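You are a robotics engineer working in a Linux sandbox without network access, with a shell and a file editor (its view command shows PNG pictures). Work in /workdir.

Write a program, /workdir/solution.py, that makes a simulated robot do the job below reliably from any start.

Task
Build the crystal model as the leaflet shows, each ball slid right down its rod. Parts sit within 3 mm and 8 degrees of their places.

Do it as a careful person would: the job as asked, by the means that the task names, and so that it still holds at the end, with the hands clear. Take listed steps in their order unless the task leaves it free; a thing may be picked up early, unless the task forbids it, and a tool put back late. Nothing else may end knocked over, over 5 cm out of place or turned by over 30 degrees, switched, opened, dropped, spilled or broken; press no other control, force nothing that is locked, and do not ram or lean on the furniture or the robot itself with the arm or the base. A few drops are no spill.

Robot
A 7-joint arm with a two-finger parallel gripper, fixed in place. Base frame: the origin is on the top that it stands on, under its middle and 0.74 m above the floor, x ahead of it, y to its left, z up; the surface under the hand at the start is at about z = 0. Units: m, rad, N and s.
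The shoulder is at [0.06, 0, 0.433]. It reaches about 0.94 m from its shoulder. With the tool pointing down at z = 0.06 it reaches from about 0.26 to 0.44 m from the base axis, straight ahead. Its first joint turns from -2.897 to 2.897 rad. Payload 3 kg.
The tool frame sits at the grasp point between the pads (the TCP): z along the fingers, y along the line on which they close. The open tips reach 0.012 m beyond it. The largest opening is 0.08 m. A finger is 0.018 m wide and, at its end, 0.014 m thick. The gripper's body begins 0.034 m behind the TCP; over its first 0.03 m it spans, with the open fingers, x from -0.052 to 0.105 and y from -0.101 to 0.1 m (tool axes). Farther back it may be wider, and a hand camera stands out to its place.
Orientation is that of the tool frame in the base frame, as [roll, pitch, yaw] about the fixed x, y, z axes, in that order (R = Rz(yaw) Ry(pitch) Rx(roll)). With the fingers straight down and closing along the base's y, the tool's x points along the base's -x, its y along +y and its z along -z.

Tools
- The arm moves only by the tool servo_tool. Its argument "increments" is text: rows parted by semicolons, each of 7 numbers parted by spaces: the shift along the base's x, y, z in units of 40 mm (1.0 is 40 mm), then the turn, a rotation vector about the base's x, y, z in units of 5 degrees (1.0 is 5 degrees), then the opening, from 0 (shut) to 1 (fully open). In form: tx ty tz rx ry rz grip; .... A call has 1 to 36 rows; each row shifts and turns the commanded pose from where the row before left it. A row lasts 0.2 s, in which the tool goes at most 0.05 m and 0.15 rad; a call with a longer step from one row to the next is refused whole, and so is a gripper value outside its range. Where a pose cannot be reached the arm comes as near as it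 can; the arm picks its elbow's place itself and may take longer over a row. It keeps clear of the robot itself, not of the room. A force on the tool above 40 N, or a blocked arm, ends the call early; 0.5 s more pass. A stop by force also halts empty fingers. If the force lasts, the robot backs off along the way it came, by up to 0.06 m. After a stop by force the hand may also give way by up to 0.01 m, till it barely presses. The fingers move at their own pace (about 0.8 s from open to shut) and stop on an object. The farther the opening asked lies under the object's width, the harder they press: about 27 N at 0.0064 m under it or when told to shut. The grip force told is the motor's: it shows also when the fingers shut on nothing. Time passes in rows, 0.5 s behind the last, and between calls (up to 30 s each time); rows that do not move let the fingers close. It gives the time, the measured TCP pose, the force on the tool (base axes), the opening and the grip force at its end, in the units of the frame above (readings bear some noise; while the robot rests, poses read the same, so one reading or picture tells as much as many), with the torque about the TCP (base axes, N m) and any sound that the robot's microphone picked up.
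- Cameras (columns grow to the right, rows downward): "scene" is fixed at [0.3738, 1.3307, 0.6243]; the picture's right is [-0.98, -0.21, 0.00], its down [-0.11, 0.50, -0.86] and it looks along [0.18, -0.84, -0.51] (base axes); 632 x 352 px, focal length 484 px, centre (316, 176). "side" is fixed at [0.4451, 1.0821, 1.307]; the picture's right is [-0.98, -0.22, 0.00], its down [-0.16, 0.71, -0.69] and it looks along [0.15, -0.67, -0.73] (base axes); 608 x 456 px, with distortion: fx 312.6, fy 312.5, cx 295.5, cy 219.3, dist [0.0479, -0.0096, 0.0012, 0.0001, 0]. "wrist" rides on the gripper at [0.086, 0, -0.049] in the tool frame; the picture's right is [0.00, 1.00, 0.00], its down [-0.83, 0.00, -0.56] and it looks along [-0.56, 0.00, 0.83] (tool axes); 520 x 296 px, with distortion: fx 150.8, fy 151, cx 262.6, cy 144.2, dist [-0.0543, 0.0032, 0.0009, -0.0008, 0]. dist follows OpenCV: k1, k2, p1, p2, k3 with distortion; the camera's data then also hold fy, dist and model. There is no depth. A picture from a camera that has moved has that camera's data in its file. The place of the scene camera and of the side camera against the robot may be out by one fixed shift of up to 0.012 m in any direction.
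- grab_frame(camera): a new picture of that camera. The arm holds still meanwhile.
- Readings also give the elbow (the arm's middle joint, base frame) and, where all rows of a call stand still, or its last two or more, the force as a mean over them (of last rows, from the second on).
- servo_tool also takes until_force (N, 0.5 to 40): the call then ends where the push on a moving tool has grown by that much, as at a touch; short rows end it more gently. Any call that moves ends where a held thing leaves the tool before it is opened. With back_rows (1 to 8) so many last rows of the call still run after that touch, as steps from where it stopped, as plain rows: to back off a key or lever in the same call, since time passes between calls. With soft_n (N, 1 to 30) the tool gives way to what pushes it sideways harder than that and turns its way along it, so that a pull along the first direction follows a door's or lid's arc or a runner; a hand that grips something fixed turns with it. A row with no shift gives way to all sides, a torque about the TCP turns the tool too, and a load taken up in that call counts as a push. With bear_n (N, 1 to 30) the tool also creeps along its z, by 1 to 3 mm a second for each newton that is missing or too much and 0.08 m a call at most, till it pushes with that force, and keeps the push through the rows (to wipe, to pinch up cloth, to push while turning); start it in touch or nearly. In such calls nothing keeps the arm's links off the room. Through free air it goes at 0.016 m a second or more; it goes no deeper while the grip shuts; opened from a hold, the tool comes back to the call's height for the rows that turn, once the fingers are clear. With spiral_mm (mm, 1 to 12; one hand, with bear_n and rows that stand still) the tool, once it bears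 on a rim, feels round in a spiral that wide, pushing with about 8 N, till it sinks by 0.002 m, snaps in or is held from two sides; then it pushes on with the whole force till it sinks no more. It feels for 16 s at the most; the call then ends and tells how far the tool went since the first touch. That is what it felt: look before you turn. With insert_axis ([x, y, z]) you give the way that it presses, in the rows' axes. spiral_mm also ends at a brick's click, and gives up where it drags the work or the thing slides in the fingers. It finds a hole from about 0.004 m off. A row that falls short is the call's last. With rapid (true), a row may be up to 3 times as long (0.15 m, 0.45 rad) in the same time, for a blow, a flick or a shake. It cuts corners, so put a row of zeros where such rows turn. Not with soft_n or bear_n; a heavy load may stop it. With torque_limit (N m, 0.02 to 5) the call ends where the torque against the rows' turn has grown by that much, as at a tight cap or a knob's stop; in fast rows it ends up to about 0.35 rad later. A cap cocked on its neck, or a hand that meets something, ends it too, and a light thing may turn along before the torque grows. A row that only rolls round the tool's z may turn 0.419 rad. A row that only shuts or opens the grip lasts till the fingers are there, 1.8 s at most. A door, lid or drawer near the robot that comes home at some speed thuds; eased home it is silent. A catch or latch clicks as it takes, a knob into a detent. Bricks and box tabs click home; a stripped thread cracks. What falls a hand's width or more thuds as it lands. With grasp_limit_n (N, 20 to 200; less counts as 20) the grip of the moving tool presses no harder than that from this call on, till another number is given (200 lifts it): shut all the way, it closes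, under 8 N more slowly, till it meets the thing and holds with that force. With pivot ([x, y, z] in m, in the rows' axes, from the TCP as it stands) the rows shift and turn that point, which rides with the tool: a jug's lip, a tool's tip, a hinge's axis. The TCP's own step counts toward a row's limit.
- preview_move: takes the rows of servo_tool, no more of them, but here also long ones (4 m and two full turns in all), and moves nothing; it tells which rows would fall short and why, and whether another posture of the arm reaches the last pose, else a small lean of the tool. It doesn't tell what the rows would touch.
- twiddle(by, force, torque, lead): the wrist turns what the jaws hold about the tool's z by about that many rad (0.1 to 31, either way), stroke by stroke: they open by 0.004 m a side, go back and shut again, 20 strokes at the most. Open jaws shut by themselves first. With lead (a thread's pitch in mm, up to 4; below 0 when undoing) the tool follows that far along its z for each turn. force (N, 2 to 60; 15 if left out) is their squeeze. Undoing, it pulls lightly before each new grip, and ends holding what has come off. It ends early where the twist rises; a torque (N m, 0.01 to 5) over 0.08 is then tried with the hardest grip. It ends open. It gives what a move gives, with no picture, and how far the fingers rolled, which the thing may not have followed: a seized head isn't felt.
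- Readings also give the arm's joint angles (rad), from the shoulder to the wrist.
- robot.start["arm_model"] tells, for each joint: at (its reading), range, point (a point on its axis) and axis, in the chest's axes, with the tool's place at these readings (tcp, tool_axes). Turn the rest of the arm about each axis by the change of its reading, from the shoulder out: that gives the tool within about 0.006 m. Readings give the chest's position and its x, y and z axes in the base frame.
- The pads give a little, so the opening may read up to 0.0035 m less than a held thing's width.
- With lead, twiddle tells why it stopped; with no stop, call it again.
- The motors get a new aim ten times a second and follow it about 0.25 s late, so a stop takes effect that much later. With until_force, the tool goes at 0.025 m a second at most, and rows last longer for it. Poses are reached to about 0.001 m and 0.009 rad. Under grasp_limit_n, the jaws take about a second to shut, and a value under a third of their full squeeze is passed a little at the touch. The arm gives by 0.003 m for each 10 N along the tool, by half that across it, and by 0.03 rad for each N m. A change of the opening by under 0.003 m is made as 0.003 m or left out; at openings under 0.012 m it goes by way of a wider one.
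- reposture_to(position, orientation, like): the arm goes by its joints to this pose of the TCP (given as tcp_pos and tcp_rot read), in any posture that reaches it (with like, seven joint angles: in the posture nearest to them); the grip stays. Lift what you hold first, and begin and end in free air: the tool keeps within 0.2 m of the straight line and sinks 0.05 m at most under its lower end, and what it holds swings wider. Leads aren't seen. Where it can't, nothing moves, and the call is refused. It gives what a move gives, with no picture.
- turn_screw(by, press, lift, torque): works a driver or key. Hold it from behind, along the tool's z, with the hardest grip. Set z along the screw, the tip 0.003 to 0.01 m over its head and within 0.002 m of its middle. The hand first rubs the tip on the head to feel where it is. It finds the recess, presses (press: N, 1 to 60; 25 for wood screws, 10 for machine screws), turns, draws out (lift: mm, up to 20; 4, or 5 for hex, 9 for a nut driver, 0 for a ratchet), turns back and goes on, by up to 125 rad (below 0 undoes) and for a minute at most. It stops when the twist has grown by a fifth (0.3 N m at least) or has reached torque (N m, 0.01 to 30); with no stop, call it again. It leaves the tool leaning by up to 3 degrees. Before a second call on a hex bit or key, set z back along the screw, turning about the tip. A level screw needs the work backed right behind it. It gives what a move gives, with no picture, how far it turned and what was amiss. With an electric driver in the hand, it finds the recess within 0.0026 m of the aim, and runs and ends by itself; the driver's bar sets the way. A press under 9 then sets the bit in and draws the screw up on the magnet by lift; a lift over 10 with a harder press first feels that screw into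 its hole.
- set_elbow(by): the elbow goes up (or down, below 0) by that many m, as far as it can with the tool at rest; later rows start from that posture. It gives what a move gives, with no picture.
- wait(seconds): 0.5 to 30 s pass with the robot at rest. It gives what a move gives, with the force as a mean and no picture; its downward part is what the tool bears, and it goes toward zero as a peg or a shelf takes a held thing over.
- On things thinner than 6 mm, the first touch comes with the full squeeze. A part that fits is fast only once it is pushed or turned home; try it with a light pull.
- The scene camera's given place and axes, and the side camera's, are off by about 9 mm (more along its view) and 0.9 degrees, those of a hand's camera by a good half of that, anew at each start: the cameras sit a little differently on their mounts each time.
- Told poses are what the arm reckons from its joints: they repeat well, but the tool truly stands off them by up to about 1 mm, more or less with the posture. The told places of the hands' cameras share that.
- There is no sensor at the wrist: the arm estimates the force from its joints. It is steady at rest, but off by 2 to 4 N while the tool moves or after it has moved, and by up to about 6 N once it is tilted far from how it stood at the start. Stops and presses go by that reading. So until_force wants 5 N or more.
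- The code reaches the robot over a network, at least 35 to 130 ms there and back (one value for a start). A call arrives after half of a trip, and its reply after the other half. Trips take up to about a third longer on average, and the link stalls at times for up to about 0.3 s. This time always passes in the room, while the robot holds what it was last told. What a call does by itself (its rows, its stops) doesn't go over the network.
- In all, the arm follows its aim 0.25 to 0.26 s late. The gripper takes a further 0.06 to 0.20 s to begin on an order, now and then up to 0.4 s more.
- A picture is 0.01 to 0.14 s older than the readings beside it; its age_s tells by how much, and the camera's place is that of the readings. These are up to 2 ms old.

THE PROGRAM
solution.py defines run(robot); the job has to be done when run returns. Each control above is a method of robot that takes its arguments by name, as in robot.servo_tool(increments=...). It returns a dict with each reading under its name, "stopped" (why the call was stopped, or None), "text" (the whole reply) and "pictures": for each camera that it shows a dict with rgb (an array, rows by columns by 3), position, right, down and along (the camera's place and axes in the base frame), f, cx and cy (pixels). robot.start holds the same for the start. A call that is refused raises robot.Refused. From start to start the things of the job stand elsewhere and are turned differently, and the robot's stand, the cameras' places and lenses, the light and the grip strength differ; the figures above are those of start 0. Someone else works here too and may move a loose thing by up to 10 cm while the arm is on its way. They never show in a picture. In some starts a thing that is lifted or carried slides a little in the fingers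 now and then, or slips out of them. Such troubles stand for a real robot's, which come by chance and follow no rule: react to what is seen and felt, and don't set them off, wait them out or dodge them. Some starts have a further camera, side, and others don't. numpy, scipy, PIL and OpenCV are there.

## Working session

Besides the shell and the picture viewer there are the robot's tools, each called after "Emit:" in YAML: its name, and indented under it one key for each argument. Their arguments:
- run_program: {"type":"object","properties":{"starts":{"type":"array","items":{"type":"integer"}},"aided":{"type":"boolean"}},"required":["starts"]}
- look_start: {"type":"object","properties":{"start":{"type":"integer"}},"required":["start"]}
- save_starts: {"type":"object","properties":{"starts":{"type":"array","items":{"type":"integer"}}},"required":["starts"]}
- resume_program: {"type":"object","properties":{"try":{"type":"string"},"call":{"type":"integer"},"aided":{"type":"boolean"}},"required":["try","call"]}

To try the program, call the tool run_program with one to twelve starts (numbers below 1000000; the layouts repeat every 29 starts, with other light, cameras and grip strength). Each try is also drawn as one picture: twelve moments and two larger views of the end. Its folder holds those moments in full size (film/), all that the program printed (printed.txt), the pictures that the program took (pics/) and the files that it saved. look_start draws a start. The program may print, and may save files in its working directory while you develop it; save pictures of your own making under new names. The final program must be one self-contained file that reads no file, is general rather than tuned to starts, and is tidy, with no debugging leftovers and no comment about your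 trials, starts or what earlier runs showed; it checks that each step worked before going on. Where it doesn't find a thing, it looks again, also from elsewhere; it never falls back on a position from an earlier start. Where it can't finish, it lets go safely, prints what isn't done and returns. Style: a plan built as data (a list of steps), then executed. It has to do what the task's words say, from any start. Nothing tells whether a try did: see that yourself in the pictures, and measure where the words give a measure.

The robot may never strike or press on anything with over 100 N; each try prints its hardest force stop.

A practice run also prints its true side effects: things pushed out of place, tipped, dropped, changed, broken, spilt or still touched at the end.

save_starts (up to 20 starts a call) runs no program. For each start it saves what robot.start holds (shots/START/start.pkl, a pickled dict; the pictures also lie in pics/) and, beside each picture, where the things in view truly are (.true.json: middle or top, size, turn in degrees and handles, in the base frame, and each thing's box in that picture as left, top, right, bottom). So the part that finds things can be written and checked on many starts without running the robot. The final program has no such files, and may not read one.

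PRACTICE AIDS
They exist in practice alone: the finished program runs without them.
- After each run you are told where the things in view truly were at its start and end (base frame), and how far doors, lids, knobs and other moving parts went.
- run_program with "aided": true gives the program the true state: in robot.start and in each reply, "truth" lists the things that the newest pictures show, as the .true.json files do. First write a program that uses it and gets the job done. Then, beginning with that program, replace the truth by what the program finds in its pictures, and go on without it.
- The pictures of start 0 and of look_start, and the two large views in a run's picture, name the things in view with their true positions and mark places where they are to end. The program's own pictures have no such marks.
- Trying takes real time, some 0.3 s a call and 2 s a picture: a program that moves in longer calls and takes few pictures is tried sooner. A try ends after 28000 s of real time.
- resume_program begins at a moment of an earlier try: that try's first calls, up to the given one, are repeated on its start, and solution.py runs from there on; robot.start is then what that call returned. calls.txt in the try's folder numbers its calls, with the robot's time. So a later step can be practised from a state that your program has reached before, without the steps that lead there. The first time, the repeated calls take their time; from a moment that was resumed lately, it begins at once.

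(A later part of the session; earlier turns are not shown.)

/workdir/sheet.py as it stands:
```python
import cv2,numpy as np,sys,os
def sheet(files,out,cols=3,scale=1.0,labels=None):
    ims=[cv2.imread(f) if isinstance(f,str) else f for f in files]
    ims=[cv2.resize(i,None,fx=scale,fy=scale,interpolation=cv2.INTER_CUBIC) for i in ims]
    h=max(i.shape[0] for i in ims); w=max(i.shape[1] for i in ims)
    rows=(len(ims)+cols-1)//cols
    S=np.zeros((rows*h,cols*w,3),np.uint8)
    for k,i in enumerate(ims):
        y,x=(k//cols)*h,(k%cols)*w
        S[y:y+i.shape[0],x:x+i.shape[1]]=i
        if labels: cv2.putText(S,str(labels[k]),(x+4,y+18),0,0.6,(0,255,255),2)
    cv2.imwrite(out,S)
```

```bash
cd /workdir && cat src/g_scene.py src/h_plan.py
```

```text
# ---------------------------------------------------------------- what is on the bench

class Scene:
    """The loose parts, the base with what is on its rods, and the heights that the arm has to stay over."""

    def __init__(self):
        self.parts, self.trays = [], []
        self.stacks = [[] for _ in TIPS]
        self.base_place, self.base_axes = None, None
        self.chart = self.relief = self.room = self.distances = None
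        self.blocked_poses = []

    @property
    def steps_done(self):
        return sum(map(len, self.stacks))

    def free_rods(self, step):
        return tuple(rod for rod in step.rods if step not in self.stacks[rod])

    def on_rod(self, rod, step):
        return Part(step.kind, TIPS[rod] * LEVEL + step.height * UP, UP).moved(self.base_place, self.base_axes)

    def tip(self, rod):
        return self.base_place + self.base_axes @ TIPS[rod]

    def others(self, part):
        """The loose parts but for this one."""
        return [other for other in self.parts if part is None or length(other.centre - part.centre) > 0.012]

    def missing(self, colour, held):
        """How many of the balls of a colour that are still needed aren't known."""
        known = self.parts + ([held] if held else [])
        needed = sum(step.kind.colour == colour for step in PLAN[self.steps_done:])
        return needed - sum(part.kind.colour == colour for part in known)

    def part_blobs(self, without=None):
        mounted = [self.on_rod(rod, step) for rod, stack in enumerate(self.stacks) for step in stack]
        return np.concatenate([part.blobs() for part in self.others(without) + mounted] + [np.zeros((0, 4))])

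    def obstacles(self, without=None, rod=None):
        """Spheres for all that stands on the bench, but for one part or one rod; parts are drawn out downward."""
        rods = [[*(self.tip(k) - depth * UP), ROD_RADIUS] for k in range(len(TIPS)) if k != rod
                for depth in (0.002, 0.009, 0.018, 0.03, 0.045, 0.06, 0.08, 0.1, 0.125, 0.15)]
        pegs = [[*(peg + (PEG_TOP - 0.003) * UP), 0.003] for middle, axes in self.trays for peg in middle + PEGS @ axes.T
                if without is None or length((peg - without.centre) * LEVEL) > 0.012]
        parts = self.part_blobs(without)
        return np.concatenate([parts, parts - [0, 0, 0.025, 0], np.array(rods + pegs)])

    def gaps(self, points, radius=0.0, weight=1.0):
        """How far spheres are from the relief. It is a cautious guess, so that a shortfall is played down."""
        over = weight * (points[..., 2] - radius - self.chart.at(self.relief, points))
        gaps = np.minimum(over, self.chart.at(self.distances, points) - radius)
        return np.where(gaps < -0.003, -0.003 + 0.05 * (gaps + 0.003), gaps)

    def refit_base(self, views, held=None):
        """Refines the base's pose where it still stands about there."""
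        bare_from = [stack[-1].height + stack[-1].kind.above if stack else low
                     for stack, low in zip(self.stacks, COLLARS)]
        blobs = [np.concatenate([self.part_blobs()] + ([held.moved(v.tool_place, v.tool_axes).blobs()] if held else []))
                 for v in views]
        place, axes, agreement = fit_base(views, self.base_place, self.base_axes, bare_from, blobs)
        note("   base", (place + axes @ TIPS[0] - self.tip(0)) * 1000, agreement)  # DBG
        if agreement > 0.6:
            self.base_place, self.base_axes = place, axes
        return agreement > 0.6

    def map(self, views, sightings, step):
        """Finds everything anew, and sees whether the step's part is on a rod. False where the base isn't found."""
        balls = locate_balls(views, sightings)
        centres = [centre for _, centre in balls]
        self.chart = self.chart or Chart(polar(0.66, np.mean([bearing(view.place) for view in views]), 0))
        colours = self.chart.colours(views, 0.01)
        if not self.find_base(views, colours):
            return False
        found = self.chart.rectangles(np.clip(colours[..., 1] - colours[..., 2], 0, 0.2), TRAY_HALF, 2)
        self.trays = [self.tray(middle, yaw, centres) for score, middle, yaw in found if score > 0.04]
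        self.map_bench(views, centres)
        for rod in self.free_rods(step):
            centre, support = locate_ball(views, step.kind.colour, self.on_rod(rod, step).centre)
            if support > 1.6 and length(centre - self.on_rod(rod, step).centre) < 0.003:
                self.stacks[rod].append(step)
                break
        self.parts, others = [], []
        for colour, centre in balls:
            taken = np.concatenate([self.part_blobs()[:, :3]] + [[other] for _, other in others])
            if self.chart.at(self.relief, centre) < 0.03 and length(taken - centre).min(initial=1) > 0.016:
                stemmed = standing_stem(colour, centre, views)
                if stemmed:
                    self.parts.append(stemmed)
                else:
                    others.append((colour, centre))
        blobs = self.part_blobs()
        self.parts += [identify(colour, centre, views, blobs) for colour, centre in others]
        return True

    def clues(self, views, colour):
        """A few places where several views show this colour and no known part explains it; the likeliest first."""
        ground = self.chart.points[(self.relief < 0.1) & in_reach(self.chart.points)]
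        points = np.concatenate([ground + height * UP for height in (0.016, 0.032, 0.048)])
        hits = np.array([view.sample(view.masks[colour], points) * view.frames(points) for view in views])
        points, hits, blobs = points[hits.sum(0) > 1.2], hits[:, hits.sum(0) > 1.2], self.part_blobs()
        seen = np.array([view.shows(points, blobs) for view in views])
        unexplained = (length(points[:, None] - blobs[:, :3]) > blobs[:, 3] + 0.01).all(1)
        score, found = unexplained * (hits * seen).sum(0) / (seen.sum(0) + 1), []
        while len(found) < 3 and score.max(initial=0) > 0.35:
            near = length(points - points[np.argmax(score)]) < 0.035
            found.append(np.average(points[near], 0, score[near] ** 4))
            note("   clue", colour, found[-1], score.max())  # DBG
            score[near] = 0
        return found

    def find_base(self, views, colours):
        _, place, yaw = self.chart.rectangles(-np.clip(colours[..., 0], -0.8, 0), np.full(2, PLATE_HALF), 1)[0]
        options = [turn((yaw + k * np.pi / 2) * UP) for k in range(4)]
        before = options[0] if self.base_axes is None else self.base_axes
        self.base_place, self.base_axes = place, max(options, key=lambda axes: axes[:, 0] @ before[:, 0])
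        return self.refit_base(sorted(views, key=lambda view: length(view.place - place))[:5])

    @staticmethod
    def tray(middle, yaw, centres):
        """A tray's frame, the way round in which more balls sit on its pegs."""
        def seated(axes):
            return sum(length((middle + PEGS @ axes.T - centre) * LEVEL).min() < 0.008 for centre in centres)

        return middle, max(turn(yaw * UP), turn((yaw + np.pi) * UP), key=seated)

    def map_bench(self, views, balls):
        """Wherever the views haven't seen through to the bench, a tray or the base, something tall may stand."""
        def outside(middle, axes, half):
            return (np.abs(((points - middle) @ axes)[..., :2]) - half).max(-1)

        points = self.chart.points
        base = outside(self.base_place, self.base_axes, PLATE_HALF)
        trays = np.min([outside(*tray, TRAY_HALF) for tray in self.trays] + [np.ones_like(base)], 0)
        known = (base < 0.025) | (trays < 0.014) | (length((points[:, :, None] - balls) * LEVEL).min(-1) < 0.02)
        seeds = (np.minimum(base, trays) < 0.04) & ~known
        tops = self.chart.carve(views, [self.chart.bare(view, seeds) for view in views])
        tops = np.minimum(tops, np.where(reach_of(points) < 0.53, 0.28, 0.165)) * ~known * (tops > 0.01)
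        self.relief = np.max([tops, PLATE_TOP * (base < 0.004), TRAY_TOP * (trays < 0.004)], 0)
        self.room = ndimage.distance_transform_edt(self.relief == 0) * Chart.CELL
        self.distances = self.chart.distances(tops * (tops > 0.06))

    def unchanged(self, view, near):
        """Whether the balls round a point are seen where they were, with none added."""
        known = [part for part in self.parts if length((part.centre - near) * LEVEL) < 0.16]
        for part in known:
            toward = part.centre + 1.2 * part.kind.radius * unit(view.place - part.centre)
            rim = toward + 0.7 * part.kind.radius * circle(unit(view.place - part.centre), 6)
            if view.shows(rim, self.part_blobs(part)).all():
                seen = sight(view, part.centre, part.kind.colour)
                if not seen or seen.miss(part.centre) > 0.004:
                    note("   gone", part.kind.name, part.centre, seen and seen.miss(part.centre))  # DBG
                    return False
        balls = self.part_blobs()[:, :3]
        for seen in (seen for each in BALL_HEIGHTS.items() for seen in find_balls(view, *each)):
            if seen.support > 0.6 and length((seen.centre - near) * LEVEL) < 0.16:
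                if self.chart.at(self.relief, seen.centre) < 0.03 and seen.miss(balls).min() > 0.008:
                    note("   new", seen.colour, seen.centre)  # DBG
                    return False
        return True


# ---------------------------------------------------------------- choosing poses

YAWS = np.radians(np.arange(0, 360, 5))
PICK_TILTS = np.radians(np.arange(0, 41, 5))
TURN_TILTS = np.radians(np.arange(-26, 50, 5))
TRAVEL_HEIGHT = 0.235
COMFORT = 0.008


@dataclass
class Move:
    """The tool axes to take a part; if it goes on the bench, the spot and the tool axes there. See margin for `room`."""
    room: float
    part: Part = None
    axes: np.ndarray = None
    spot: np.ndarray = None
    turned: np.ndarray = None


def best_move(moves):
    return max(moves, key=lambda move: move.room, default=Move(-np.inf))


def hand_boxes(opening):
    """Rows of (x from, x to, |y| from, |y| to, z from, z to) in the tool frame; the first is a fingertip."""
    gap = opening / 2
    return np.array([[-0.009, 0.009, gap, gap + 0.015, -0.008, 0.012],
                     [-0.0105, 0.0105, gap, gap + 0.021, -0.022, -0.008],
                     [-0.0105, 0.0105, gap, gap + 0.0265, -0.036, -0.022],
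                     [-0.022, 0.022, -0.101, 0.101, -0.05, -0.034],
                     [-0.027, 0.027, -0.105, 0.105, -0.07, -0.05],
                     [-0.032, 0.032, -0.105, 0.105, -0.127, -0.07],
                     [-0.052, -0.025, -0.018, 0.018, -0.085, -0.045],
                     [0.08, 0.108, -0.014, 0.014, -0.075, -0.045],
                     [0.03, 0.09, -0.008, 0.008, -0.11, -0.06],
                     [-0.045, 0.045, -0.095, 0.095, -0.16, -0.1]])


def hand_gaps(scene, places, axes, opening, obstacles):
    """The least distance of the hand from the obstacles and the relief, for each pose."""
    obstacles = obstacles[length((obstacles[:, :3] - places.mean(0)) * LEVEL) < 0.25 + np.ptp(places, axis=0).max()]
    local = ((obstacles[:, :3] - places[:, None]) @ axes).astype(np.float32)
    local[..., 1] = np.abs(local[..., 1])
    gaps = []
    for k, box in enumerate(hand_boxes(opening).astype(np.float32)):
        outside = np.maximum(box[::2] - local, local - box[1::2])
        gap = length(np.maximum(outside, 0)) + np.minimum(outside.max(-1), 0) - obstacles[:, 3]
        edge = np.linspace(*box[2:4], int((box[3] - box[2]) / 0.02) + 2)
        corners = np.array([[x, sign * y, box[5]] for x in box[:2] for y in edge for sign in (1, -1)])
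        points = places[:, None] + corners @ axes.transpose(0, 2, 1)
        gaps += [gap.min(1, initial=1.0), scene.gaps(points, weight=2.5 if k == 0 else 1.0).min(1)]
    return np.min(gaps, 0)


def sphere_gaps(scene, centres, radii, obstacles):
    """The same for a set of spheres at each pose."""
    gaps = length(centres[:, :, None] - obstacles[:, :3]) - obstacles[:, 3] - radii[:, None]
    return np.minimum(gaps.min((1, 2)), scene.gaps(centres, radii).min(1))


def robot_gaps(scene, places, axes, forearm, opening, obstacles):
    """The same for the hand, the wrist and the forearm."""
    wrist = places[:, None] - np.array([[0.17], [HAND_LENGTH]]) * axes[:, None, :, 2]
    arm = sphere_gaps(scene, np.concatenate([wrist, forearm], 1), np.r_[0.065, 0.065, FOREARM_BLOBS[:, 2]],
                      obstacles[obstacles[:, 2] > 0.07])
    return np.minimum(arm, hand_gaps(scene, places, axes, opening, obstacles))


def margin(scene, places, axes, opening, obstacles):
    """How safely the hand can come down to these poses: 1 and more is comfortable, below 0 it touches."""
    shape = places.shape[:-1]
    places, axes = places.reshape(-1, 3), np.broadcast_to(axes, shape + (3, 3)).reshape(-1, 3, 3)
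    posture = posture_for(places, axes)
    above = posture_for(places * LEVEL + np.maximum(places[:, 2:] + 0.06, TRAVEL_HEIGHT + 0.03) * UP, axes)
    gaps = robot_gaps(scene, places, axes, posture.forearm, opening, obstacles)
    ease = np.minimum(posture.ease, above.ease)
    room = np.minimum(gaps / COMFORT, np.where(ease > 0, ease, 4 * ease - 1))
    for place, blocked in scene.blocked_poses:
        alike = (length((places - place) * LEVEL) < 0.02) & ((axes * blocked).sum((1, 2)) > 1 + 2 * np.cos(0.3))
        room = np.where(alike, np.minimum(room, 0.3) - 0.3, room)
    return room.reshape(shape)


def tool_place(part, axes):
    """Where the TCP has to be to take the part with these tool axes."""
    if not part.hold:
        return part.centre - (0.004 if part.kind.radius < 0.017 else 0.002) * axes[..., 2]
    place = part.grip_point - 0.003 * axes[..., 2]
    fingertip = place[..., 2] + 0.012 * axes[..., 2, 2] - 0.009 * np.abs(axes[..., 2, 0])
    floor = part.centre[2] - part.kind.depth(part.axis[2])
    return place + np.maximum(floor + 0.003 - fingertip, 0)[..., None] * UP


def in_hand(part, axes):
    return part.within(tool_place(part, axes), axes)


def opening_for(part):
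    return part.width + (0.014 if part.hold else 0.009)


def insertion(kind):
    """How far a part goes on its rod before the fingers let go."""
    return 0.026 if kind.stemmed else 0.0125


def pick_margins(scene, part, axes):
    own_stems = part.blobs()[1:] if not part.hold else np.zeros((0, 4))
    return margin(scene, tool_place(part, axes), axes, opening_for(part), np.vstack([scene.obstacles(part), own_stems]))


def thread_margins(scene, part, rod, held_mouth, axes):
    """Margins at the end of threading, for a part whose lower mouth is at `held_mouth` in the tool frame."""
    places = scene.tip(rod) - insertion(part.kind) * UP - (axes @ held_mouth[..., None])[..., 0]
    return margin(scene, places, axes, opening_for(part), scene.obstacles(rod=rod))


def choose_pick(scene, parts, rods):
    """The move for one of these upright parts that leaves most room at the pick and at one of the rods."""
    parts, axes = [replace(part, hold=part.kind.hold) for part in parts], tool_axes(YAWS[:, None], PICK_TILTS)
    mouths = (parts[0].mouth - tool_place(parts[0], axes))[..., None, :] @ axes
    at_rod = np.max([thread_margins(scene, parts[0], rod, mouths[..., 0, :], axes) for rod in rods], (0, 1))
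    options = []
    for part in parts:
        room = np.minimum(pick_margins(scene, part, axes), at_rod)
        score = np.minimum(room, 1) + 0.1 * np.minimum(room, 3) - 0.3 * np.abs(PICK_TILTS - np.radians(15))
        best = np.unravel_index(np.argmax(score), score.shape)
        # Far parts go first where they can: the centre rod takes them with the hand at any tilt.
        far = 4 * (reach_of(part.centre) - 0.7) * (rods == CENTRE and room[best] > 0.35)
        options.append((score[best] + far, Move(room[best], part, axes[best])))
    return max(options, key=lambda option: option[0])[1]


def upright_axes(held, yaws):
    """Tool axes, turned about the vertical by `yaws`, with which the held part stands upright."""
    level = tool_axes(0.0, 0.0)
    return turn(yaws[:, None] * UP) @ turn_onto(level @ held.axis, UP) @ level


def choose_rod(scene, held, rods):
    """The rod and tool axes with most room and a good view of the base: (margin, rod, axes)."""
    axes, options = upright_axes(held, YAWS), []
    for rod in rods:
        room = thread_margins(scene, held, rod, held.mouth, axes)
        inward = unit((scene.tip(0) - scene.tip(rod)) * LEVEL)
        score = np.minimum(room, 1) + 0.1 * np.minimum(room, 2) + 0.08 * axes[..., 0] @ inward
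        options.append((score.max(), room[np.argmax(score)], rod, axes[np.argmax(score)]))
    return max(options, key=lambda option: option[0])[1:]


def free_spots(scene, part):
    """Places on the bare bench, well within reach and away from everything but this part."""
    points, room = scene.chart.points[::8, ::8].reshape(-1, 3), scene.room[::8, ::8].ravel()
    others = length((points[:, None] - scene.part_blobs(part)[:, :3]) * LEVEL).min(1, initial=1.0)
    score = np.minimum(np.minimum(room, others - 0.025), 0.07) - np.maximum(np.abs(reach_of(points) - 0.64) - 0.09, 0)
    score -= 0.02 * length(points - part.centre)
    best = np.argsort(-score)[:20]
    return points[best[score[best] > score.max() - 0.02]]


def resting_place(held, spot, axes):
    """Where the TCP is when the held part touches the bench with its middle over the spot."""
    kind, axis = held.kind, heading(0.0) if held.axis is None else axes @ held.axis
    middle = axes @ held.centre + (kind.above - kind.below) / 2 * axis * LEVEL
    return spot - middle + (kind.depth(axis[..., 2]) + 0.0005)[..., None] * UP


def choose_spot(scene, part, held, spots, turned, onward=np.inf):
    """Of these spots and tool axes, those with most room to set a part down: (margin, spot, axes)."""
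    places = resting_place(held, spots[:, None], turned)
    room = np.minimum(margin(scene, places, turned, opening_for(held), scene.obstacles(part)), onward)
    spot, k = np.unravel_index(np.argmax(room), room.shape)
    return room[spot, k], spots[spot], turned[k]


def grips_along(part):
    """Ways to take a lying part with the closing line square to its bore: (part with the end to go up, yaw)."""
    kind = part.kind
    ends = (part.axis, -part.axis) if kind.reversible else (part.axis,)
    if not kind.stemmed:
        return [(replace(part, axis=end), azimuth(side)) for end in ends for side in ends]
    holds = np.arange(kind.above - 0.012, 0.6 * kind.above, -0.01)
    return [(replace(part, axis=end, hold=hold), azimuth(-end)) for end in ends for hold in holds]


def choose_turn(scene, part):
    """The best move that takes a lying part and stands it on the bench."""
    spots, moves = free_spots(scene, part), []
    lowest, slack = (np.radians(-58), 0.001) if part.kind.stemmed else (TURN_TILTS[0], np.radians(18))
    for grip, yaw in grips_along(part):
        for axes, room in zip(tool_axes(yaw, TURN_TILTS), pick_margins(scene, grip, tool_axes(yaw, TURN_TILTS))):
            held = in_hand(grip, axes)
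            wanted = np.arctan2(held.axis[0], -held.axis[2])
            tilt = np.clip(wanted, lowest, TURN_TILTS[-1])
            if room > max(0, best_move(moves).room) and abs(wanted - tilt) < slack:
                there, spot, turned = choose_spot(scene, part, held, spots, tool_axes(YAWS[::2], tilt))
                moves.append(Move(min(room, there, 0.8) - 0.5 * abs(wanted - tilt), grip, axes, spot, turned))
    return best_move(moves)


def choose_carry(scene, part):
    """The best move that takes a part as it is to a handier spot, and a lying one round to a handier heading."""
    spots, yaws, onward = free_spots(scene, part), YAWS[::2], np.inf
    grips = [(replace(part, hold=part.kind.hold * part.upright), tool_axes(yaws[:, None], PICK_TILTS))]
    if part.axis is not None and not part.upright:
        lies, onward = azimuth(part.axis) + yaws, []
        for lie in (lies, lies + np.pi) if part.kind.reversible else (lies,):
            places = spots[:, None] + 0.03 * part.kind.stemmed * heading(lie) + 0.02 * UP
            onward.append(margin(scene, places, tool_axes(lie + np.pi, np.radians(45)), 0.04, scene.obstacles(part)))
        onward = np.max(onward, 0)
        grips += [(grip, tool_axes(yaw, PICK_TILTS)) for grip, yaw in grips_along(part) if grip.hold]
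    picks = []
    for grip, axes in grips:
        room = np.minimum(pick_margins(scene, grip, axes), 1) - 0.1 * PICK_TILTS - 0.15 * (grip.hold and not part.upright)
        picks += [Move(score, grip, pick) for score, pick in zip(room.ravel(), axes.reshape(-1, 3, 3))]
    moves = []
    for pick in sorted(picks, key=lambda pick: -pick.room)[:12]:
        turned = turn(yaws[:, None] * UP) @ pick.axes
        there, spot, turned = choose_spot(scene, part, in_hand(pick.part, pick.axes), spots, turned, onward)
        moves.append(replace(pick, room=min(there, pick.room + 0.01 * there), spot=spot, turned=turned))
    return best_move(moves)


def choose_look(scene, point, yaw, eye, nearest):
    """A tool pose for a low and close view of a point from one side, or None. `eye` is the camera's place on the tool."""
    tilts, distances = np.radians([-10, 0, 10, 20])[:, None], nearest + np.array([0, 0.03, 0.06, 0.1, 0.15, 0.2])
    axes = tool_axes(yaw, tilts + 0 * distances)
    places = point - axes @ eye - distances[:, None] * tool_axes(yaw, tilts - np.radians(42))[..., 2]
    usable = margin(scene, places, axes, 0.04, scene.obstacles()) > 1
    best = np.unravel_index(np.argmin(np.where(usable, distances + 0.2 * np.abs(tilts + 0.05), np.inf)), usable.shape)
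    return (places[best], axes[best]) if usable[best] else None
```

```bash
cd /workdir && cat src/i_job.py; cat build.sh; cat dev/t_area.py dev/t_plan.py dev/smoke.py dev/n.sh dev/ed.py
```

```text
# ---------------------------------------------------------------- the work

# (reach, bearing from the work's middle, height, camera's side from outward, tilt), angles in degrees
SURVEY = [(0.35, 18, 0.42, -180, 0), (0.35, -5, 0.42, -180, 0), (0.42, 8, 0.42, -180, 0), (0.55, 0, 0.42, -180, 0), (0.62, -22, 0.33, -205, 10), (0.62, 22, 0.33, -155, 10),
          (0.70, 22, 0.28, -75, 20), (0.70, -22, 0.28, -85, 15), (0.73, -22, 0.28, 0, 25),
          (0.70, 0, 0.30, 0, 25), (0.73, 24, 0.28, 5, 25)]
# Shifts (camera's side, closing line) of the aim at one try after another to get on a rod.
FEELERS = [(0, 0), (0, 0), (0.0015, 0), (-0.0015, 0), (0, 0.0015), (0, -0.0015)]
ATTEMPTS = 8


class Trouble(Exception):
    """Things aren't as they were thought to be; a new look at the bench may help."""


class BadGrip(Trouble):
    """The part in the hand has to be set down and taken anew."""


class GivenUp(Exception):
    """The job can't go on."""


class Builder:
    def __init__(self, robot):
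        self.robot, self.arm, self.mount, self.scene = robot, Arm(robot), Mount(), Scene()
        self.mount.learn(robot.start["pictures"]["wrist"], self.arm.place, self.arm.axes)
        self.held = self.middle = None
        self.calibrated = self.informed = False

    # -- moving

    def go(self, arrived, what):
        """Raises Trouble unless a move went through with the held part still in the hand."""
        if self.held and not self.holding():
            name, self.held = self.held.kind.name, None
            note("DROP", name, what, self.arm.place, self.arm.reply["time_s"] - self.taken)  # DBG
            raise Trouble(f"the {name} has slipped out")
        if not arrived:
            raise Trouble(f"{what} was blocked")

    def holding(self):
        return -0.0055 < self.arm.width - self.held.width < 0.003

    def clear_height(self):
        if not self.held:
            return TRAVEL_HEIGHT + 0.015
        return TRAVEL_HEIGHT + length(self.held.centre) + self.held.kind.below

    def rise(self):
        aim = self.arm.aim[0]
        if aim[2] < self.clear_height() - 0.001:
            self.go(self.arm.line(aim * LEVEL + self.clear_height() * UP), "the way up")

    def travel(self, place, axes):
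        """Goes over the rods to a place above this one."""
        self.rise()
        self.go(self.arm.swing(place * LEVEL + max(place[2], self.clear_height()) * UP, axes), "the way across")
        self.go(self.arm.rest(), "the way across")

    def descend(self, place, axes=None, gently=False):
        limits = {"speed": 0.025, "until_force": 9} if gently else {"speed": 0.1}
        arrived = self.arm.line(place, axes, rest=3, **limits)
        if not arrived and (not self.held or self.holding()):
            self.scene.blocked_poses.append((place, self.arm.axes))
        self.go(arrived, "the way down")

    # -- looking

    def look(self):
        reply = self.robot.grab_frame(camera="wrist")
        picture = reply["pictures"]["wrist"]
        self.mount.learn(picture, self.arm.place, self.arm.axes)
        self.truth = reply.get("truth", [])  # DBG
        self.shots = getattr(self, "shots", 0) + 1  # DBG
        record(self.shots, self.truth, self.mount.error, self.held and (self.held.kind.name, self.held.centre, self.held.axis, self.held.hold), self.arm.reply["time_s"], self.arm.width, (self.arm.place, self.arm.axes))  # DBG
        return View(picture, self.mount)

    def true(self, part):  # DBG
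        near = [t for t in self.truth if t["name"] == part.kind.name]  # DBG
        if near:  # DBG
            shift = (part.kind.above - part.kind.below) / 2 * (UP if part.axis is None else part.axis)  # DBG
            t = min(near, key=lambda t: length(t["centre"] - part.centre - shift))  # DBG
            return "true err %s tilt %s" % (np.round((part.centre + shift - t["centre"]) * 1000, 1), t["tilt"])  # DBG
        return ""  # DBG

    def find_work(self):
        """The bearing of the work: between the red and the green balls, as seen from about there."""
        angle = bearing(self.arm.place)
        elsewhere = [0.5 * angle, 0.0, -0.7, 0.7]
        for _ in range(8):
            self.travel(polar(0.5, angle, 0.42), tool_axes(angle + np.pi, 0.0))
            view, groups = self.look(), []
            for colour in ("red", "green"):
                balls = [seen.at_height(0.022) for seen in find_balls(view, colour) if seen.support > 0.5]
                bearings = [bearing(ball) for ball in balls if reach_of(ball) > 0.55]
                groups += [np.median(bearings)] if len(bearings) > 1 else []
            note("work", angle, groups)  # DBG
            if len(groups) == 2 and np.ptp(groups) < 1.0 and abs(np.mean(groups) - angle) < 0.4:
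                return np.mean(groups)
            if groups and abs(np.mean(groups) - angle) > 0.1:
                angle += np.clip(np.mean(groups) - angle, -0.6, 0.6)
            elif elsewhere:
                angle = elsewhere.pop(0)
        raise GivenUp("the kit wasn't found")

    def survey(self, step):
        """Looks the bench over and finds everything anew; looks from further places while the step's part is missing."""
        if self.middle is None:
            self.middle = self.find_work()
        views, sightings, colour = [], [], step.kind.colour
        for shift in (0, 0.15, -0.15):
            for reach, side, height, yaw, tilt in SURVEY:
                angle = self.middle + shift + np.radians(side)
                self.travel(polar(reach, angle, height), tool_axes(angle + np.radians(yaw), np.radians(tilt)))
                views.append(self.look())
                sightings += [seen for each in BALL_HEIGHTS.items() for seen in find_balls(views[-1], *each)]
            self.calibrated = self.calibrated or calibrate(self.mount, sightings)
            self.informed = self.calibrated and self.scene.map(views, sightings, step)
            if self.informed:
                self.middle = bearing(self.scene.base_place)
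                self.follow_clues(views)
                note("survey", self.mount.error, self.mount.shift, "".join(p.kind.name[0] + ("" if p.upright else "?") for p in self.scene.parts), len(self.scene.trays), "#", self.shots)  # DBG
                if self.scene.missing(colour, self.held) <= 0 or any(part.kind is step.kind for part in self.scene.parts):
                    return
        if not self.informed:
            raise Trouble("the model's base wasn't found")

    def follow_clues(self, views):
        """Takes a closer look where a missing ball may be."""
        for colour in RADIUS:
            for clue in self.scene.clues(views, colour) if self.scene.missing(colour, self.held) > 0 else ():
                part = self.inspect(colour, clue, 0.22)
                if part and length(self.scene.part_blobs()[:, :3] - part.centre).min(initial=1) > 0.016:
                    self.scene.parts.append(part)
                if self.scene.missing(colour, self.held) <= 0:
                    break

    def inspect(self, colour, point, nearest=0.14):
        """Looks at a ball that is about here from several sides; gives its part, or None."""
        views = []
        for yaw in np.radians([-240, -180, -120, -60, 0]) + bearing(point):
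            pose = choose_look(self.scene, point, yaw, self.mount.place, nearest + 0.1 * bool(self.held))
            if pose:
                self.arm.opening = self.arm.opening if self.held else 0.04
                self.travel(*pose)
                self.descend(*pose)
                views.append(self.look())
        nearby = [seen.centre for view in views for seen in find_balls(view, colour, point[2])]
        for guess in [point] + sorted(nearby, key=lambda centre: length(centre - point))[:2]:
            centre, support = locate_ball(views, colour, guess)
            if support > 1 and length(centre - point) < 0.04:
                blobs = self.scene.part_blobs(Part(None, point, None))
                part = standing_stem(colour, centre, views) or identify(colour, centre, views, blobs)
                note("  inspect", part.kind.name, part.centre, part.axis, self.true(part), "#", self.shots)  # DBG
                return part
        return None

    def look_round(self, part):
        """Brings what is known of a loose part up to date."""
        found = self.inspect(part.kind.colour, part.centre)
        if found is None or len(self.scene.others(found)) < len(self.scene.others(part)):
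            raise Trouble(f"a {part.kind.name} has gone")
        self.scene.parts = self.scene.others(part) + [found]
        return found

    # -- handling

    def take(self, move):
        """Picks a part up; it is measured twice on the way down."""
        part, axes, name = replace(move.part), move.axes, move.part.kind.name
        self.travel(tool_place(part, axes), axes)
        high = self.look()
        if not self.scene.unchanged(high, part.centre):
            raise Trouble("the parts have been moved")
        self.arm.opening = opening_for(part)
        self.descend(tool_place(part, axes) + 0.035 * UP, gently=move.room < 0.6)
        seen = sight(self.look(), part.centre, part.kind.colour, 4.0)
        if not seen or not seen.fits(part.centre, 0.005):
            raise Trouble(f"the {name} isn't where it was")
        note("  low", (seen.centre - part.centre) * 1000, round(float(seen.support), 2), "#", self.shots)  # DBG
        part.centre = seen.at_height((part.centre[2] + seen.centre[2]) / 2)
        note("   ", self.true(part))  # DBG
        place = tool_place(part, axes)
        self.arm.line(place + 0.026 * UP, speed=0.04)
        if not self.arm.line(place, speed=0.025, rest=2, until_force=8) and length(self.arm.place - place) > 0.004:
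            self.scene.blocked_poses.append((place, axes))
            note("    met", (self.arm.place - place) * 1000, self.arm.force)  # DBG
            raise Trouble(f"the fingers met something beside the {name}")
        note("    at", (self.arm.place - place) * 1000, self.arm.reply["stopped"] or "")  # DBG
        self.held = part.within(self.arm.place, self.arm.axes)
        self.arm.grip(0.0)
        if not self.holding():
            self.let_go()
            raise Trouble(f"the {name} wasn't caught")
        self.taken = self.arm.reply["time_s"]  # DBG
        self.scene.parts = self.scene.others(part)
        self.go(self.arm.line(self.arm.aim[0] + 0.024 * UP, speed=0.04), "the way up")
        note("    got", self.arm.width, self.arm.force)  # DBG

    def check_held(self, view):
        """Measures the part in the hand anew; gives how far its ball has shifted."""
        before, now = self.held, examine(view, self.held)
        if now is None:
            raise BadGrip(f"the {before.kind.name} isn't seen in the hand")
        self.held = now
        note("   held", now.centre * 1000, "moved", (now.centre - before.centre) * 1000, "lean", np.degrees((view.tool_axes @ now.axis)[:2] @ unit(view.tool_axes[:2, :2].T).T).round(1) if now.axis is not None else None, self.true(now.moved(view.tool_place, view.tool_axes)), "#", self.shots)  # DBG
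        return length(now.centre - before.centre)

    def let_go(self):
        self.arm.grip(opening_for(self.held) + 0.001)
        self.held = None

    def put_down(self, spot, axes):
        """Sets the held part on the bench, and gives it as it is thought to lie."""
        self.travel(resting_place(self.held, spot, axes), axes)
        self.held = examine(self.look(), self.held) or self.held
        if self.held.hold and (axes @ self.held.axis)[2] > 0.95:
            axes = turn_onto(axes @ self.held.axis, UP) @ axes
        place = resting_place(self.held, spot, axes)
        self.descend(place + 0.12 * UP, axes)
        self.descend(place + 0.025 * UP, gently=True)
        self.held = examine(self.look(), self.held) or self.held
        self.go(self.arm.line(resting_place(self.held, spot, axes), speed=0.02, rest=1, until_force=6) or True, "")
        part = replace(self.held.moved(self.arm.place, self.arm.axes), hold=0.0)
        note("   put", part.centre, part.axis, self.true(part), self.arm.force, "#", self.shots)  # DBG
        self.let_go()
        self.arm.rest(1.0)
        self.go(self.arm.line(self.arm.aim[0] + 0.03 * UP, speed=0.04), "the way up")
        self.scene.parts.append(part)
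        return part

    def lay_aside(self):
        """Sets the held part down on the nearest free spot, the way up that it is."""
        part = self.held.moved(self.arm.place, self.arm.axes)
        turned = turn(YAWS[::2, None] * UP) @ self.arm.axes
        self.put_down(*choose_spot(self.scene, part, self.held, free_spots(self.scene, part), turned)[1:])

    def shift(self, move):
        """Takes a part, sets it down elsewhere and sees how it lies there."""
        if move.room < -0.4:
            raise Trouble("the hand has no room to take the part")
        note("shift", move.part.kind.name, move.part.centre, move.part.axis, move.part.hold, move.room, move.spot, np.degrees(np.arcsin([move.axes[2, 0], move.turned[2, 0]])))  # DBG
        self.take(move)
        return self.look_round(self.put_down(move.spot, move.turned))

    def find_lying(self, kind):
        """A part of this kind among the balls of its colour, each looked at closely."""
        candidates = [part for part in self.scene.parts if part.kind.colour == kind.colour]
        for candidate in sorted(candidates, key=lambda part: (part.upright, part.kind is not kind)):
            part = self.look_round(candidate)
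            if part.kind is kind:
                return part
        raise Trouble(f"no {kind.name} is in sight")

    def fetch(self, kind, rods):
        """Gets an upright part of this kind into the hand, held so that it can go on one of the rods."""
        part = None
        for _ in range(ATTEMPTS):
            upright = [each for each in self.scene.parts if each.kind is kind and each.upright]
            if upright:
                move = choose_pick(self.scene, upright, rods)
                note("pick", kind.name, move.part.centre, "r", reach_of(move.part.centre), "room", move.room, "tilt", np.degrees(np.arcsin(move.axes[2, 0])), "t", self.arm.reply["time_s"])  # DBG
                carry = choose_carry(self.scene, move.part) if move.room < 0.45 else move
                if carry.room <= move.room + 0.1 and move.room >= -0.4:
                    return self.take(move)
                part = self.shift(carry)
            elif part is None or part.kind is not kind:
                part = self.find_lying(kind)
            else:
                move = choose_turn(self.scene, part) if part.axis is not None else Move(-np.inf)
                part = self.shift(move if move.room > 0.25 else choose_carry(self.scene, part))
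        raise Trouble(f"the {kind.name} couldn't be stood up")

    # -- threading

    def over_rod(self, rod, axes):
        """The pose in which the held part's lower end is on the rod's tip."""
        lean = axes @ self.held.axis
        if angle_between(lean, UP) > np.radians(1.5 if self.held.kind.stemmed else 5):
            axes = turn_onto(lean, UP) @ axes
        return self.scene.tip(rod) - axes @ self.held.mouth, axes

    def approach(self, rods):
        """Brings the held part over one of the rods; gives the rod and the view from there."""
        for _ in range(3):
            room, rod, axes = choose_rod(self.scene, self.held, rods)
            note("  rod", rod, room)  # DBG
            if room < 0:
                break
            self.travel(*self.over_rod(rod, axes))
            view = self.look()
            self.check_held(view)
            if not self.scene.refit_base([view], self.held):
                raise Trouble("the base isn't where it was")
            axes = self.over_rod(rod, axes)[1]
            if thread_margins(self.scene, self.held, rod, self.held.mouth, axes) > min(room, 1) - 0.25:
                return rod, view
        raise BadGrip("the hand has no clear way to the rod")

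    def push_on(self, place, depth):
        """Lowers the held part from the rod's tip, giving way sideways as it goes on; gives how far it got."""
        goal, sunk = place - depth * UP, 0.0
        for _ in range(3):
            arrived = self.arm.line(goal, speed=0.015, until_force=6)
            note("    in", (self.arm.place - place) * 1000, self.arm.force, "" if arrived else "STOP")  # DBG
            self.go(True, "")
            before, sunk = sunk, place[2] - self.arm.place[2]
            if arrived or sunk > 0.75 * depth or sunk < before + 0.0015:
                break
            goal = self.arm.place * LEVEL + goal[2] * UP
        return sunk

    def thread(self, rods):
        """Lowers the held part on to one of the rods and lets it slide; gives the rod."""
        rod, high = self.approach(rods)
        depth = insertion(self.held.kind)
        for feeler in FEELERS:
            place, axes = self.over_rod(rod, self.arm.aim[1])
            if thread_margins(self.scene, self.held, rod, self.held.mouth, axes) < -0.25:
                break
            self.descend(place + 0.014 * UP, axes)
            view = self.look()
            self.check_held(view)
            if not self.scene.refit_base([high, view], self.held):
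                raise Trouble("the base has been moved")
            place, axes = self.over_rod(rod, axes)
            place = place + unit(axes[:, :2].T * LEVEL).T @ feeler
            self.go(self.arm.line(place + 0.003 * UP, axes, speed=0.02, rest=1), "the way to the rod")
            note("    over", (self.arm.place - place) * 1000)  # DBG
            sunk = self.push_on(place, depth)
            if sunk - self.check_held(self.look()) > 0.6 * depth:
                self.let_go()
                return rod
            note("    RETRY")  # DBG
            self.go(self.arm.line(self.arm.aim[0] + (sunk + 0.01) * UP, speed=0.03), "the way up")
        raise BadGrip(f"the {self.held.kind.name} wouldn't go on its rod")

    def seated(self, rod, step):
        """Whether the part is seen right down its rod."""
        wanted = self.scene.on_rod(rod, step).centre
        self.go(self.arm.line(self.arm.aim[0] + 0.04 * UP, speed=0.08, rest=2), "the way up")
        for side in (None, -45, -135, -225, 0):
            if side is not None:
                yaw = bearing(wanted) + np.radians(side)
                self.travel(wanted + 0.03 * heading(yaw), tool_axes(yaw, np.radians(10)))
            seen = sight(self.look(), wanted, step.kind.colour)
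            note("  seat", side, seen and ((seen.centre - wanted) * 1000, round(float(seen.miss(wanted)) * 1000, 1), seen.support), self.true(self.scene.on_rod(rod, step)), "#", self.shots)  # DBG
            if seen and seen.fits(wanted, 0.0025):
                return True
        return False

    # -- steps

    def attempt(self, step):
        rods = self.scene.free_rods(step)
        if self.held is None:
            self.fetch(step.kind, rods)
        try:
            rod = self.thread(rods)
        except BadGrip:
            self.lay_aside()
            raise
        if not self.seated(rod, step):
            raise Trouble(f"the {step.kind.name} isn't seen down its rod")
        self.scene.stacks[rod].append(step)

    def do(self, step):
        """Puts one part on the model."""
        done = self.scene.steps_done
        for _ in range(ATTEMPTS):
            try:
                if not self.informed:
                    self.survey(step)
                if self.scene.steps_done == done:
                    self.attempt(step)
                return
            except Trouble as trouble:
                print(f"Looking again: {trouble}.")
                note("TROUBLE", trouble, self.arm.reply["stopped"], self.arm.width, self.arm.reply["time_s"], "#", self.shots)  # DBG
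                self.informed = False
        raise GivenUp(f"the {step.kind.name} couldn't be put on {step.where}")

    def withdraw(self):
        """Sets down what is still in the hand, and takes the hand clear."""
        for _ in range(3):
            with suppress(Trouble):
                if self.held:
                    self.lay_aside()
                return self.rise()


def run(robot):
    builder = Builder(robot)
    try:
        for step in PLAN:
            builder.do(step)
        print("The model is built.")
    except (GivenUp, robot.Refused) as reason:
        left = Counter(PLAN[builder.scene.steps_done:])
        print(f"Stopped: {reason}. Not done:", "; ".join(f"{n} x {s.kind.name} on {s.where}" for s, n in left.items()))
    finally:
        builder.withdraw()
#!/bin/bash
# ./build.sh [extra.py | final]
cd /workdir; cat src/*.py > sol.py
if [ "$1" = final ]; then grep -v '# DBG$' sol.py > solution.py; else cp sol.py solution.py; if [ -n "$1" ]; then cat $1 >> solution.py; fi; fi
import sys,time;sys.path.insert(0,'/workdir/dev')
from t_plan import *
from sheet import sheet
def survey_shots(n,s):
    L=open(rundir(n,s)+'/notes.txt').read().split('\n');k=sum(l.startswith('work') for l in L);return range(k+1,k+(9 if n<18 else 12))
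def top(sc,views):
    P=sc.chart.points;L=[np.where((v.shows(P)&(unit(v.place-P)[...,2]>0.45))[...,None],v.sample(v.rgb,P),np.nan) for v in views]
    return np.nan_to_num(np.nanmedian(L,0)).astype(np.uint8)[...,::-1]
if __name__=='__main__':
  ims=[];names=[]
  for s in [int(a) for a in sys.argv[1:]]:
    r,sc,views=scene_of(18,s,survey_shots(18,s))
    im=cv2.resize(top(sc,views),None,fx=2,fy=2)
    pts=sc.chart.points[::6,::6];axes=tool_axes(YAWS[::3,None],np.radians([-20,0,15,30,40,48]))
    for i,j in np.ndindex(pts.shape[:2]):
        p=pts[i,j];rel=sc.chart.at(sc.relief,p)
        if rel<0.05 and 0.4<reach_of(p)<1.0:
            part=Part(RED,p+(0.0145+min(rel,0.02))*UP,None)
            if length(sc.part_blobs()[:,:3]-part.centre).min()<0.03: continue
            m=pick_margins(sc,part,axes).max()
            cv2.circle(im,(j*12,i*12),3,(0,200,0) if m>0.3 else (0,220,255) if m>-0.4 else (0,0,255),-1)
    ims.append(np.ascontiguousarray(np.rot90(im,2))[60:580,60:580]);names.append(s)
  sheet(ims,'/tmp/a.png',2,1.0,names)
import sys,time;sys.path.insert(0,'/workdir/dev')
from rl import *
import os;os.chdir('/tmp/sm')
import sol
from sol import *
np.set_printoptions(precision=3,suppress=True,linewidth=200)
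def scene_of(n,s,shots):
    r=Run(n,s);views=[r.view(k) for k in shots]
    si=[x for v in views for e in BALL_HEIGHTS.items() for x in find_balls(v,*e)]
    if not r.mount.error.any(): assert calibrate(r.mount,si)
    sc=Scene();assert sc.map(views,si,PLAN[0]);return r,sc,views
if __name__=='__main__':
  for s in (13,23,24):
    r,sc,views=scene_of(10,s,range(2,10) if s!=13 else range(3,11))
    print(s,[(p.kind.name[0],p.upright) for p in sc.parts])
    for c in RADIUS:
        t=time.time();print(c,sc.missing(c,None),sc.clues(views,c),round(time.time()-t,2))
    for kind,rods in ((RED,CENTRE),(BLUE,CENTRE),(RED,FACES),(LONG_GREEN,CORNERS),(GREEN,CORNERS)):
        t=time.time();m=choose_pick(sc,[p for p in sc.parts if p.kind is kind and p.upright],rods);print(kind.name,m.room,round(time.time()-t,2))
        t=time.time();c=choose_carry(sc,m.part);print('   carry',c.room,c.spot,round(time.time()-t,2))
    for p in sc.parts:
        if not p.upright:
            t=time.time();m=choose_turn(sc,p) if p.axis is not None else None;print('turn',p.kind.name,p.centre,p.axis,m and (m.room,m.spot),round(time.time()-t,2))
            t=time.time();m=choose_carry(sc,p);print('carry',m.room,m.spot,round(time.time()-t,2))
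            for yaw in np.radians([-240,-180,-120,-60,0])+bearing(p.centre):
                po=choose_look(sc,p.centre,yaw,r.mount.place,0.14)
                print('   look',po and (po[0],length(po[0]+po[1]@r.mount.place-p.centre).round(3)))
    # made-up lying stems
    rng=np.random.default_rng(0)
    for kind in (BLUE,LONG_GREEN):
        for k in range(6):
            spots=sc.chart.points[(sc.room>0.05)&(reach_of(sc.chart.points)>0.55)&(reach_of(sc.chart.points)<0.84)]
            c=spots[rng.integers(len(spots))]+kind.radius*UP;a=heading(rng.uniform(0,6.28));a=unit(a-0.14*UP)
            p=Part(kind,c,a if kind is LONG_GREEN else -a)
            t=time.time();m=choose_turn(sc,p);t1=time.time()-t;t=time.time();m2=choose_carry(sc,p)
            print(kind.name[:4],'r',reach_of(c).round(2),'lie',np.degrees((azimuth(a)-bearing(c)+np.pi)%(2*np.pi)-np.pi).round(),'turn',round(m.room,2),m.part and (round(m.part.hold,3),np.degrees(np.arcsin([m.axes[2,0],m.turned[2,0]])).round()),round(t1,1),'carry',round(m2.room,2),m2.part.hold,round(time.time()-t,1))
"""replays a run's pictures through solution.py with an ideal arm: smoke.py RUN[:START] [shots]"""
import sys,os,runpy;sys.path.insert(0,'/workdir/dev')
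from rl import *
from scipy.spatial.transform import Rotation as Ro
d=rundir(*[int(v) for v in sys.argv[1].split(':')]);F=files(d);N=int(sys.argv[2]) if len(sys.argv)>2 else 15
s=int(d.split('start')[-1]);st=pickle.load(open(f'/workdir/shots/{s}/start.pkl','rb'))
class End(BaseException):pass
class R:
    class Refused(Exception):pass
    start=st;k=0;p=np.array(st['tcp_pos']);R=Ro.from_euler('xyz',st['tcp_rot']);w=.08;asked=.08
    def r(s): return dict(tcp_pos=list(s.p),tcp_rot=list(s.R.as_euler('xyz')),contact_force=[0,0,0],gripper_width=s.w,gripper_force=0,stopped=None,text='',time_s=0.)
    def servo_tool(s,increments,**k):
        for row in increments.split(';'):
            v=np.array(row.split(),float);s.p=s.p+v[:3]*.04;s.R=Ro.from_rotvec(np.radians(v[3:6]*5))*s.R
            if v[6]>0: s.w=s.asked=v[6]*.08
            else: s.w=0.0125 if s.asked<.03 else s.asked-.011
        return s.r()
    def reposture_to(s,position,orientation,like): s.p=np.array(position);s.R=Ro.from_euler('xyz',orientation);return s.r()
    def wait(s,seconds): return s.r()
    def grab_frame(s,camera):
        s.k+=1
        if s.k>N: raise End
        return dict(pictures={'wrist':pic(F[s.k])})
os.makedirs('/tmp/sm',exist_ok=True);os.chdir('/tmp/sm');os.system('rm -f *')
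try: runpy.run_path('/workdir/solution.py')['run'](R())
except End: print('smoke ok')
#!/bin/bash
# n.sh RUN START : notes, short
grep -v -e '^   id' -e '^   support' -e '^   st ' /workdir/runs/$(printf %03d $1)_start$2/notes.txt | sed 's/stopped in row [0-9]*: the force on the tool changed.*/STOP/; s/  */ /g; s/\[ /[/g; s/ \]/]/g; s/\(\.[0-9]\)[0-9][0-9][0-9]\b/\1/g' 
def sub(f,a,b):
    s=open('/workdir/src/'+f).read(); assert s.count(a)==1,(f,s.count(a),a); open('/workdir/src/'+f,'w').write(s.replace(a,b))
def swap(f,start,end,new):
    s=open('/workdir/src/'+f).read(); i=s.index(start); j=s.index(end,i+1) if end else len(s); open('/workdir/src/'+f,'w').write(s[:i]+new+s[j:])
```

```bash
cd /workdir && cat dev/rl.py dev/sheet.py; ls runs | tail -30; ls /tmp/sm; mkdir -p /tmp/sm; time python dev/t_area.py 0 13 14 24
```

```text
import sys,glob,json,pickle,re;sys.path.insert(0,'/workdir')
import numpy as np,cv2
from sheet import sheet
def rundir(n,s=None): return sorted(glob.glob('/workdir/runs/%03d_start%s'%(n,'*' if s is None else s)))[0]
def files(d): return sorted(glob.glob(d+'/pics/*_wrist.png'),key=lambda f:int(f.split('/')[-1].split('_')[0]))
def pic(f):
    j=json.load(open(f[:-3]+'json'));j['rgb']=cv2.imread(f)[...,::-1].copy();return j
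def crop(f,box,z):
    x0,y0,x1,y1=box
    return cv2.resize(cv2.imread(f)[y0:y1,x0:x1],None,fx=z,fy=z,interpolation=cv2.INTER_CUBIC)
def main():
    # rl.py RUN[:START] out zoom x0,y0,x1,y1 cols shots...
    a=sys.argv;d=rundir(*[int(v) for v in a[1].split(':')]);F=files(d)
    box=[int(v) for v in a[4].split(',')];ks=[int(v) for v in a[6:]]
    sheet([crop(F[k],box,float(a[3])) for k in ks],a[2],int(a[5]),1.0,ks)
def records(d):
    out={}
    try: f=open(d+'/looks.pkl','rb')
    except FileNotFoundError: return out
    while True:
        try: r=pickle.load(f);out[r[0]]=r
        except EOFError: return out
class Run:
    """views, truth and held part by shot number"""
    def __init__(s,n,start):
        import sol,os
        s.d=rundir(n,start);s.F=files(s.d);s.R=records(s.d);s.start=start
        p=f'/workdir/shots/{start}/start.pkl'
        s.mount=sol.Mount()
        if s.R and len(s.R[1])>6:
            for k in sorted(s.R): s.mount.learn(pic(s.F[k]),*s.R[k][6])
        else:
            st=pickle.load(open(p,'rb'));s.mount.learn(st['pictures']['wrist'],*sol.tool_pose(st))
        if s.R: s.mount.error=s.R[max(s.R)][2]
        s.K={k.name:k for k in (sol.RED,sol.BLUE,sol.GREEN,sol.LONG_GREEN)}
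    def view(s,k):
        import sol;return sol.View(pic(s.F[k]),s.mount)
    def held(s,k):
        import sol;h=s.R[k][3];return h and sol.Part(s.K[h[0]],*h[1:])
    def truth(s,k,name,near):
        T=[t for t in s.R[k][1] if t['name']==name]
        return min(T,key=lambda t:np.linalg.norm(t['centre']-near)) if T else None
if __name__=='__main__': main()
009_start4
009_start5
010_start0
010_start1
010_start13
010_start23
010_start24
010_start3
010_start4
010_start5
011_start0
011_start13
011_start23
011_start24
011_start3
011_start4
012_start0
013_start0
014_start0
015_start0
016_start0
017_start0
018_start0
018_start11
018_start13
018_start14
018_start17
018_start20
018_start24
018_start4
looks.pkl
notes.txtcat: dev/sheet.py: No such file or directory
/workdir/dev/t_area.py:8: RuntimeWarning: All-NaN slice encountered
  return np.nan_to_num(np.nanmedian(L,0)).astype(np.uint8)[...,::-1]

real	1m59.965s
user	1m54.128s
sys	0m0.914s
```

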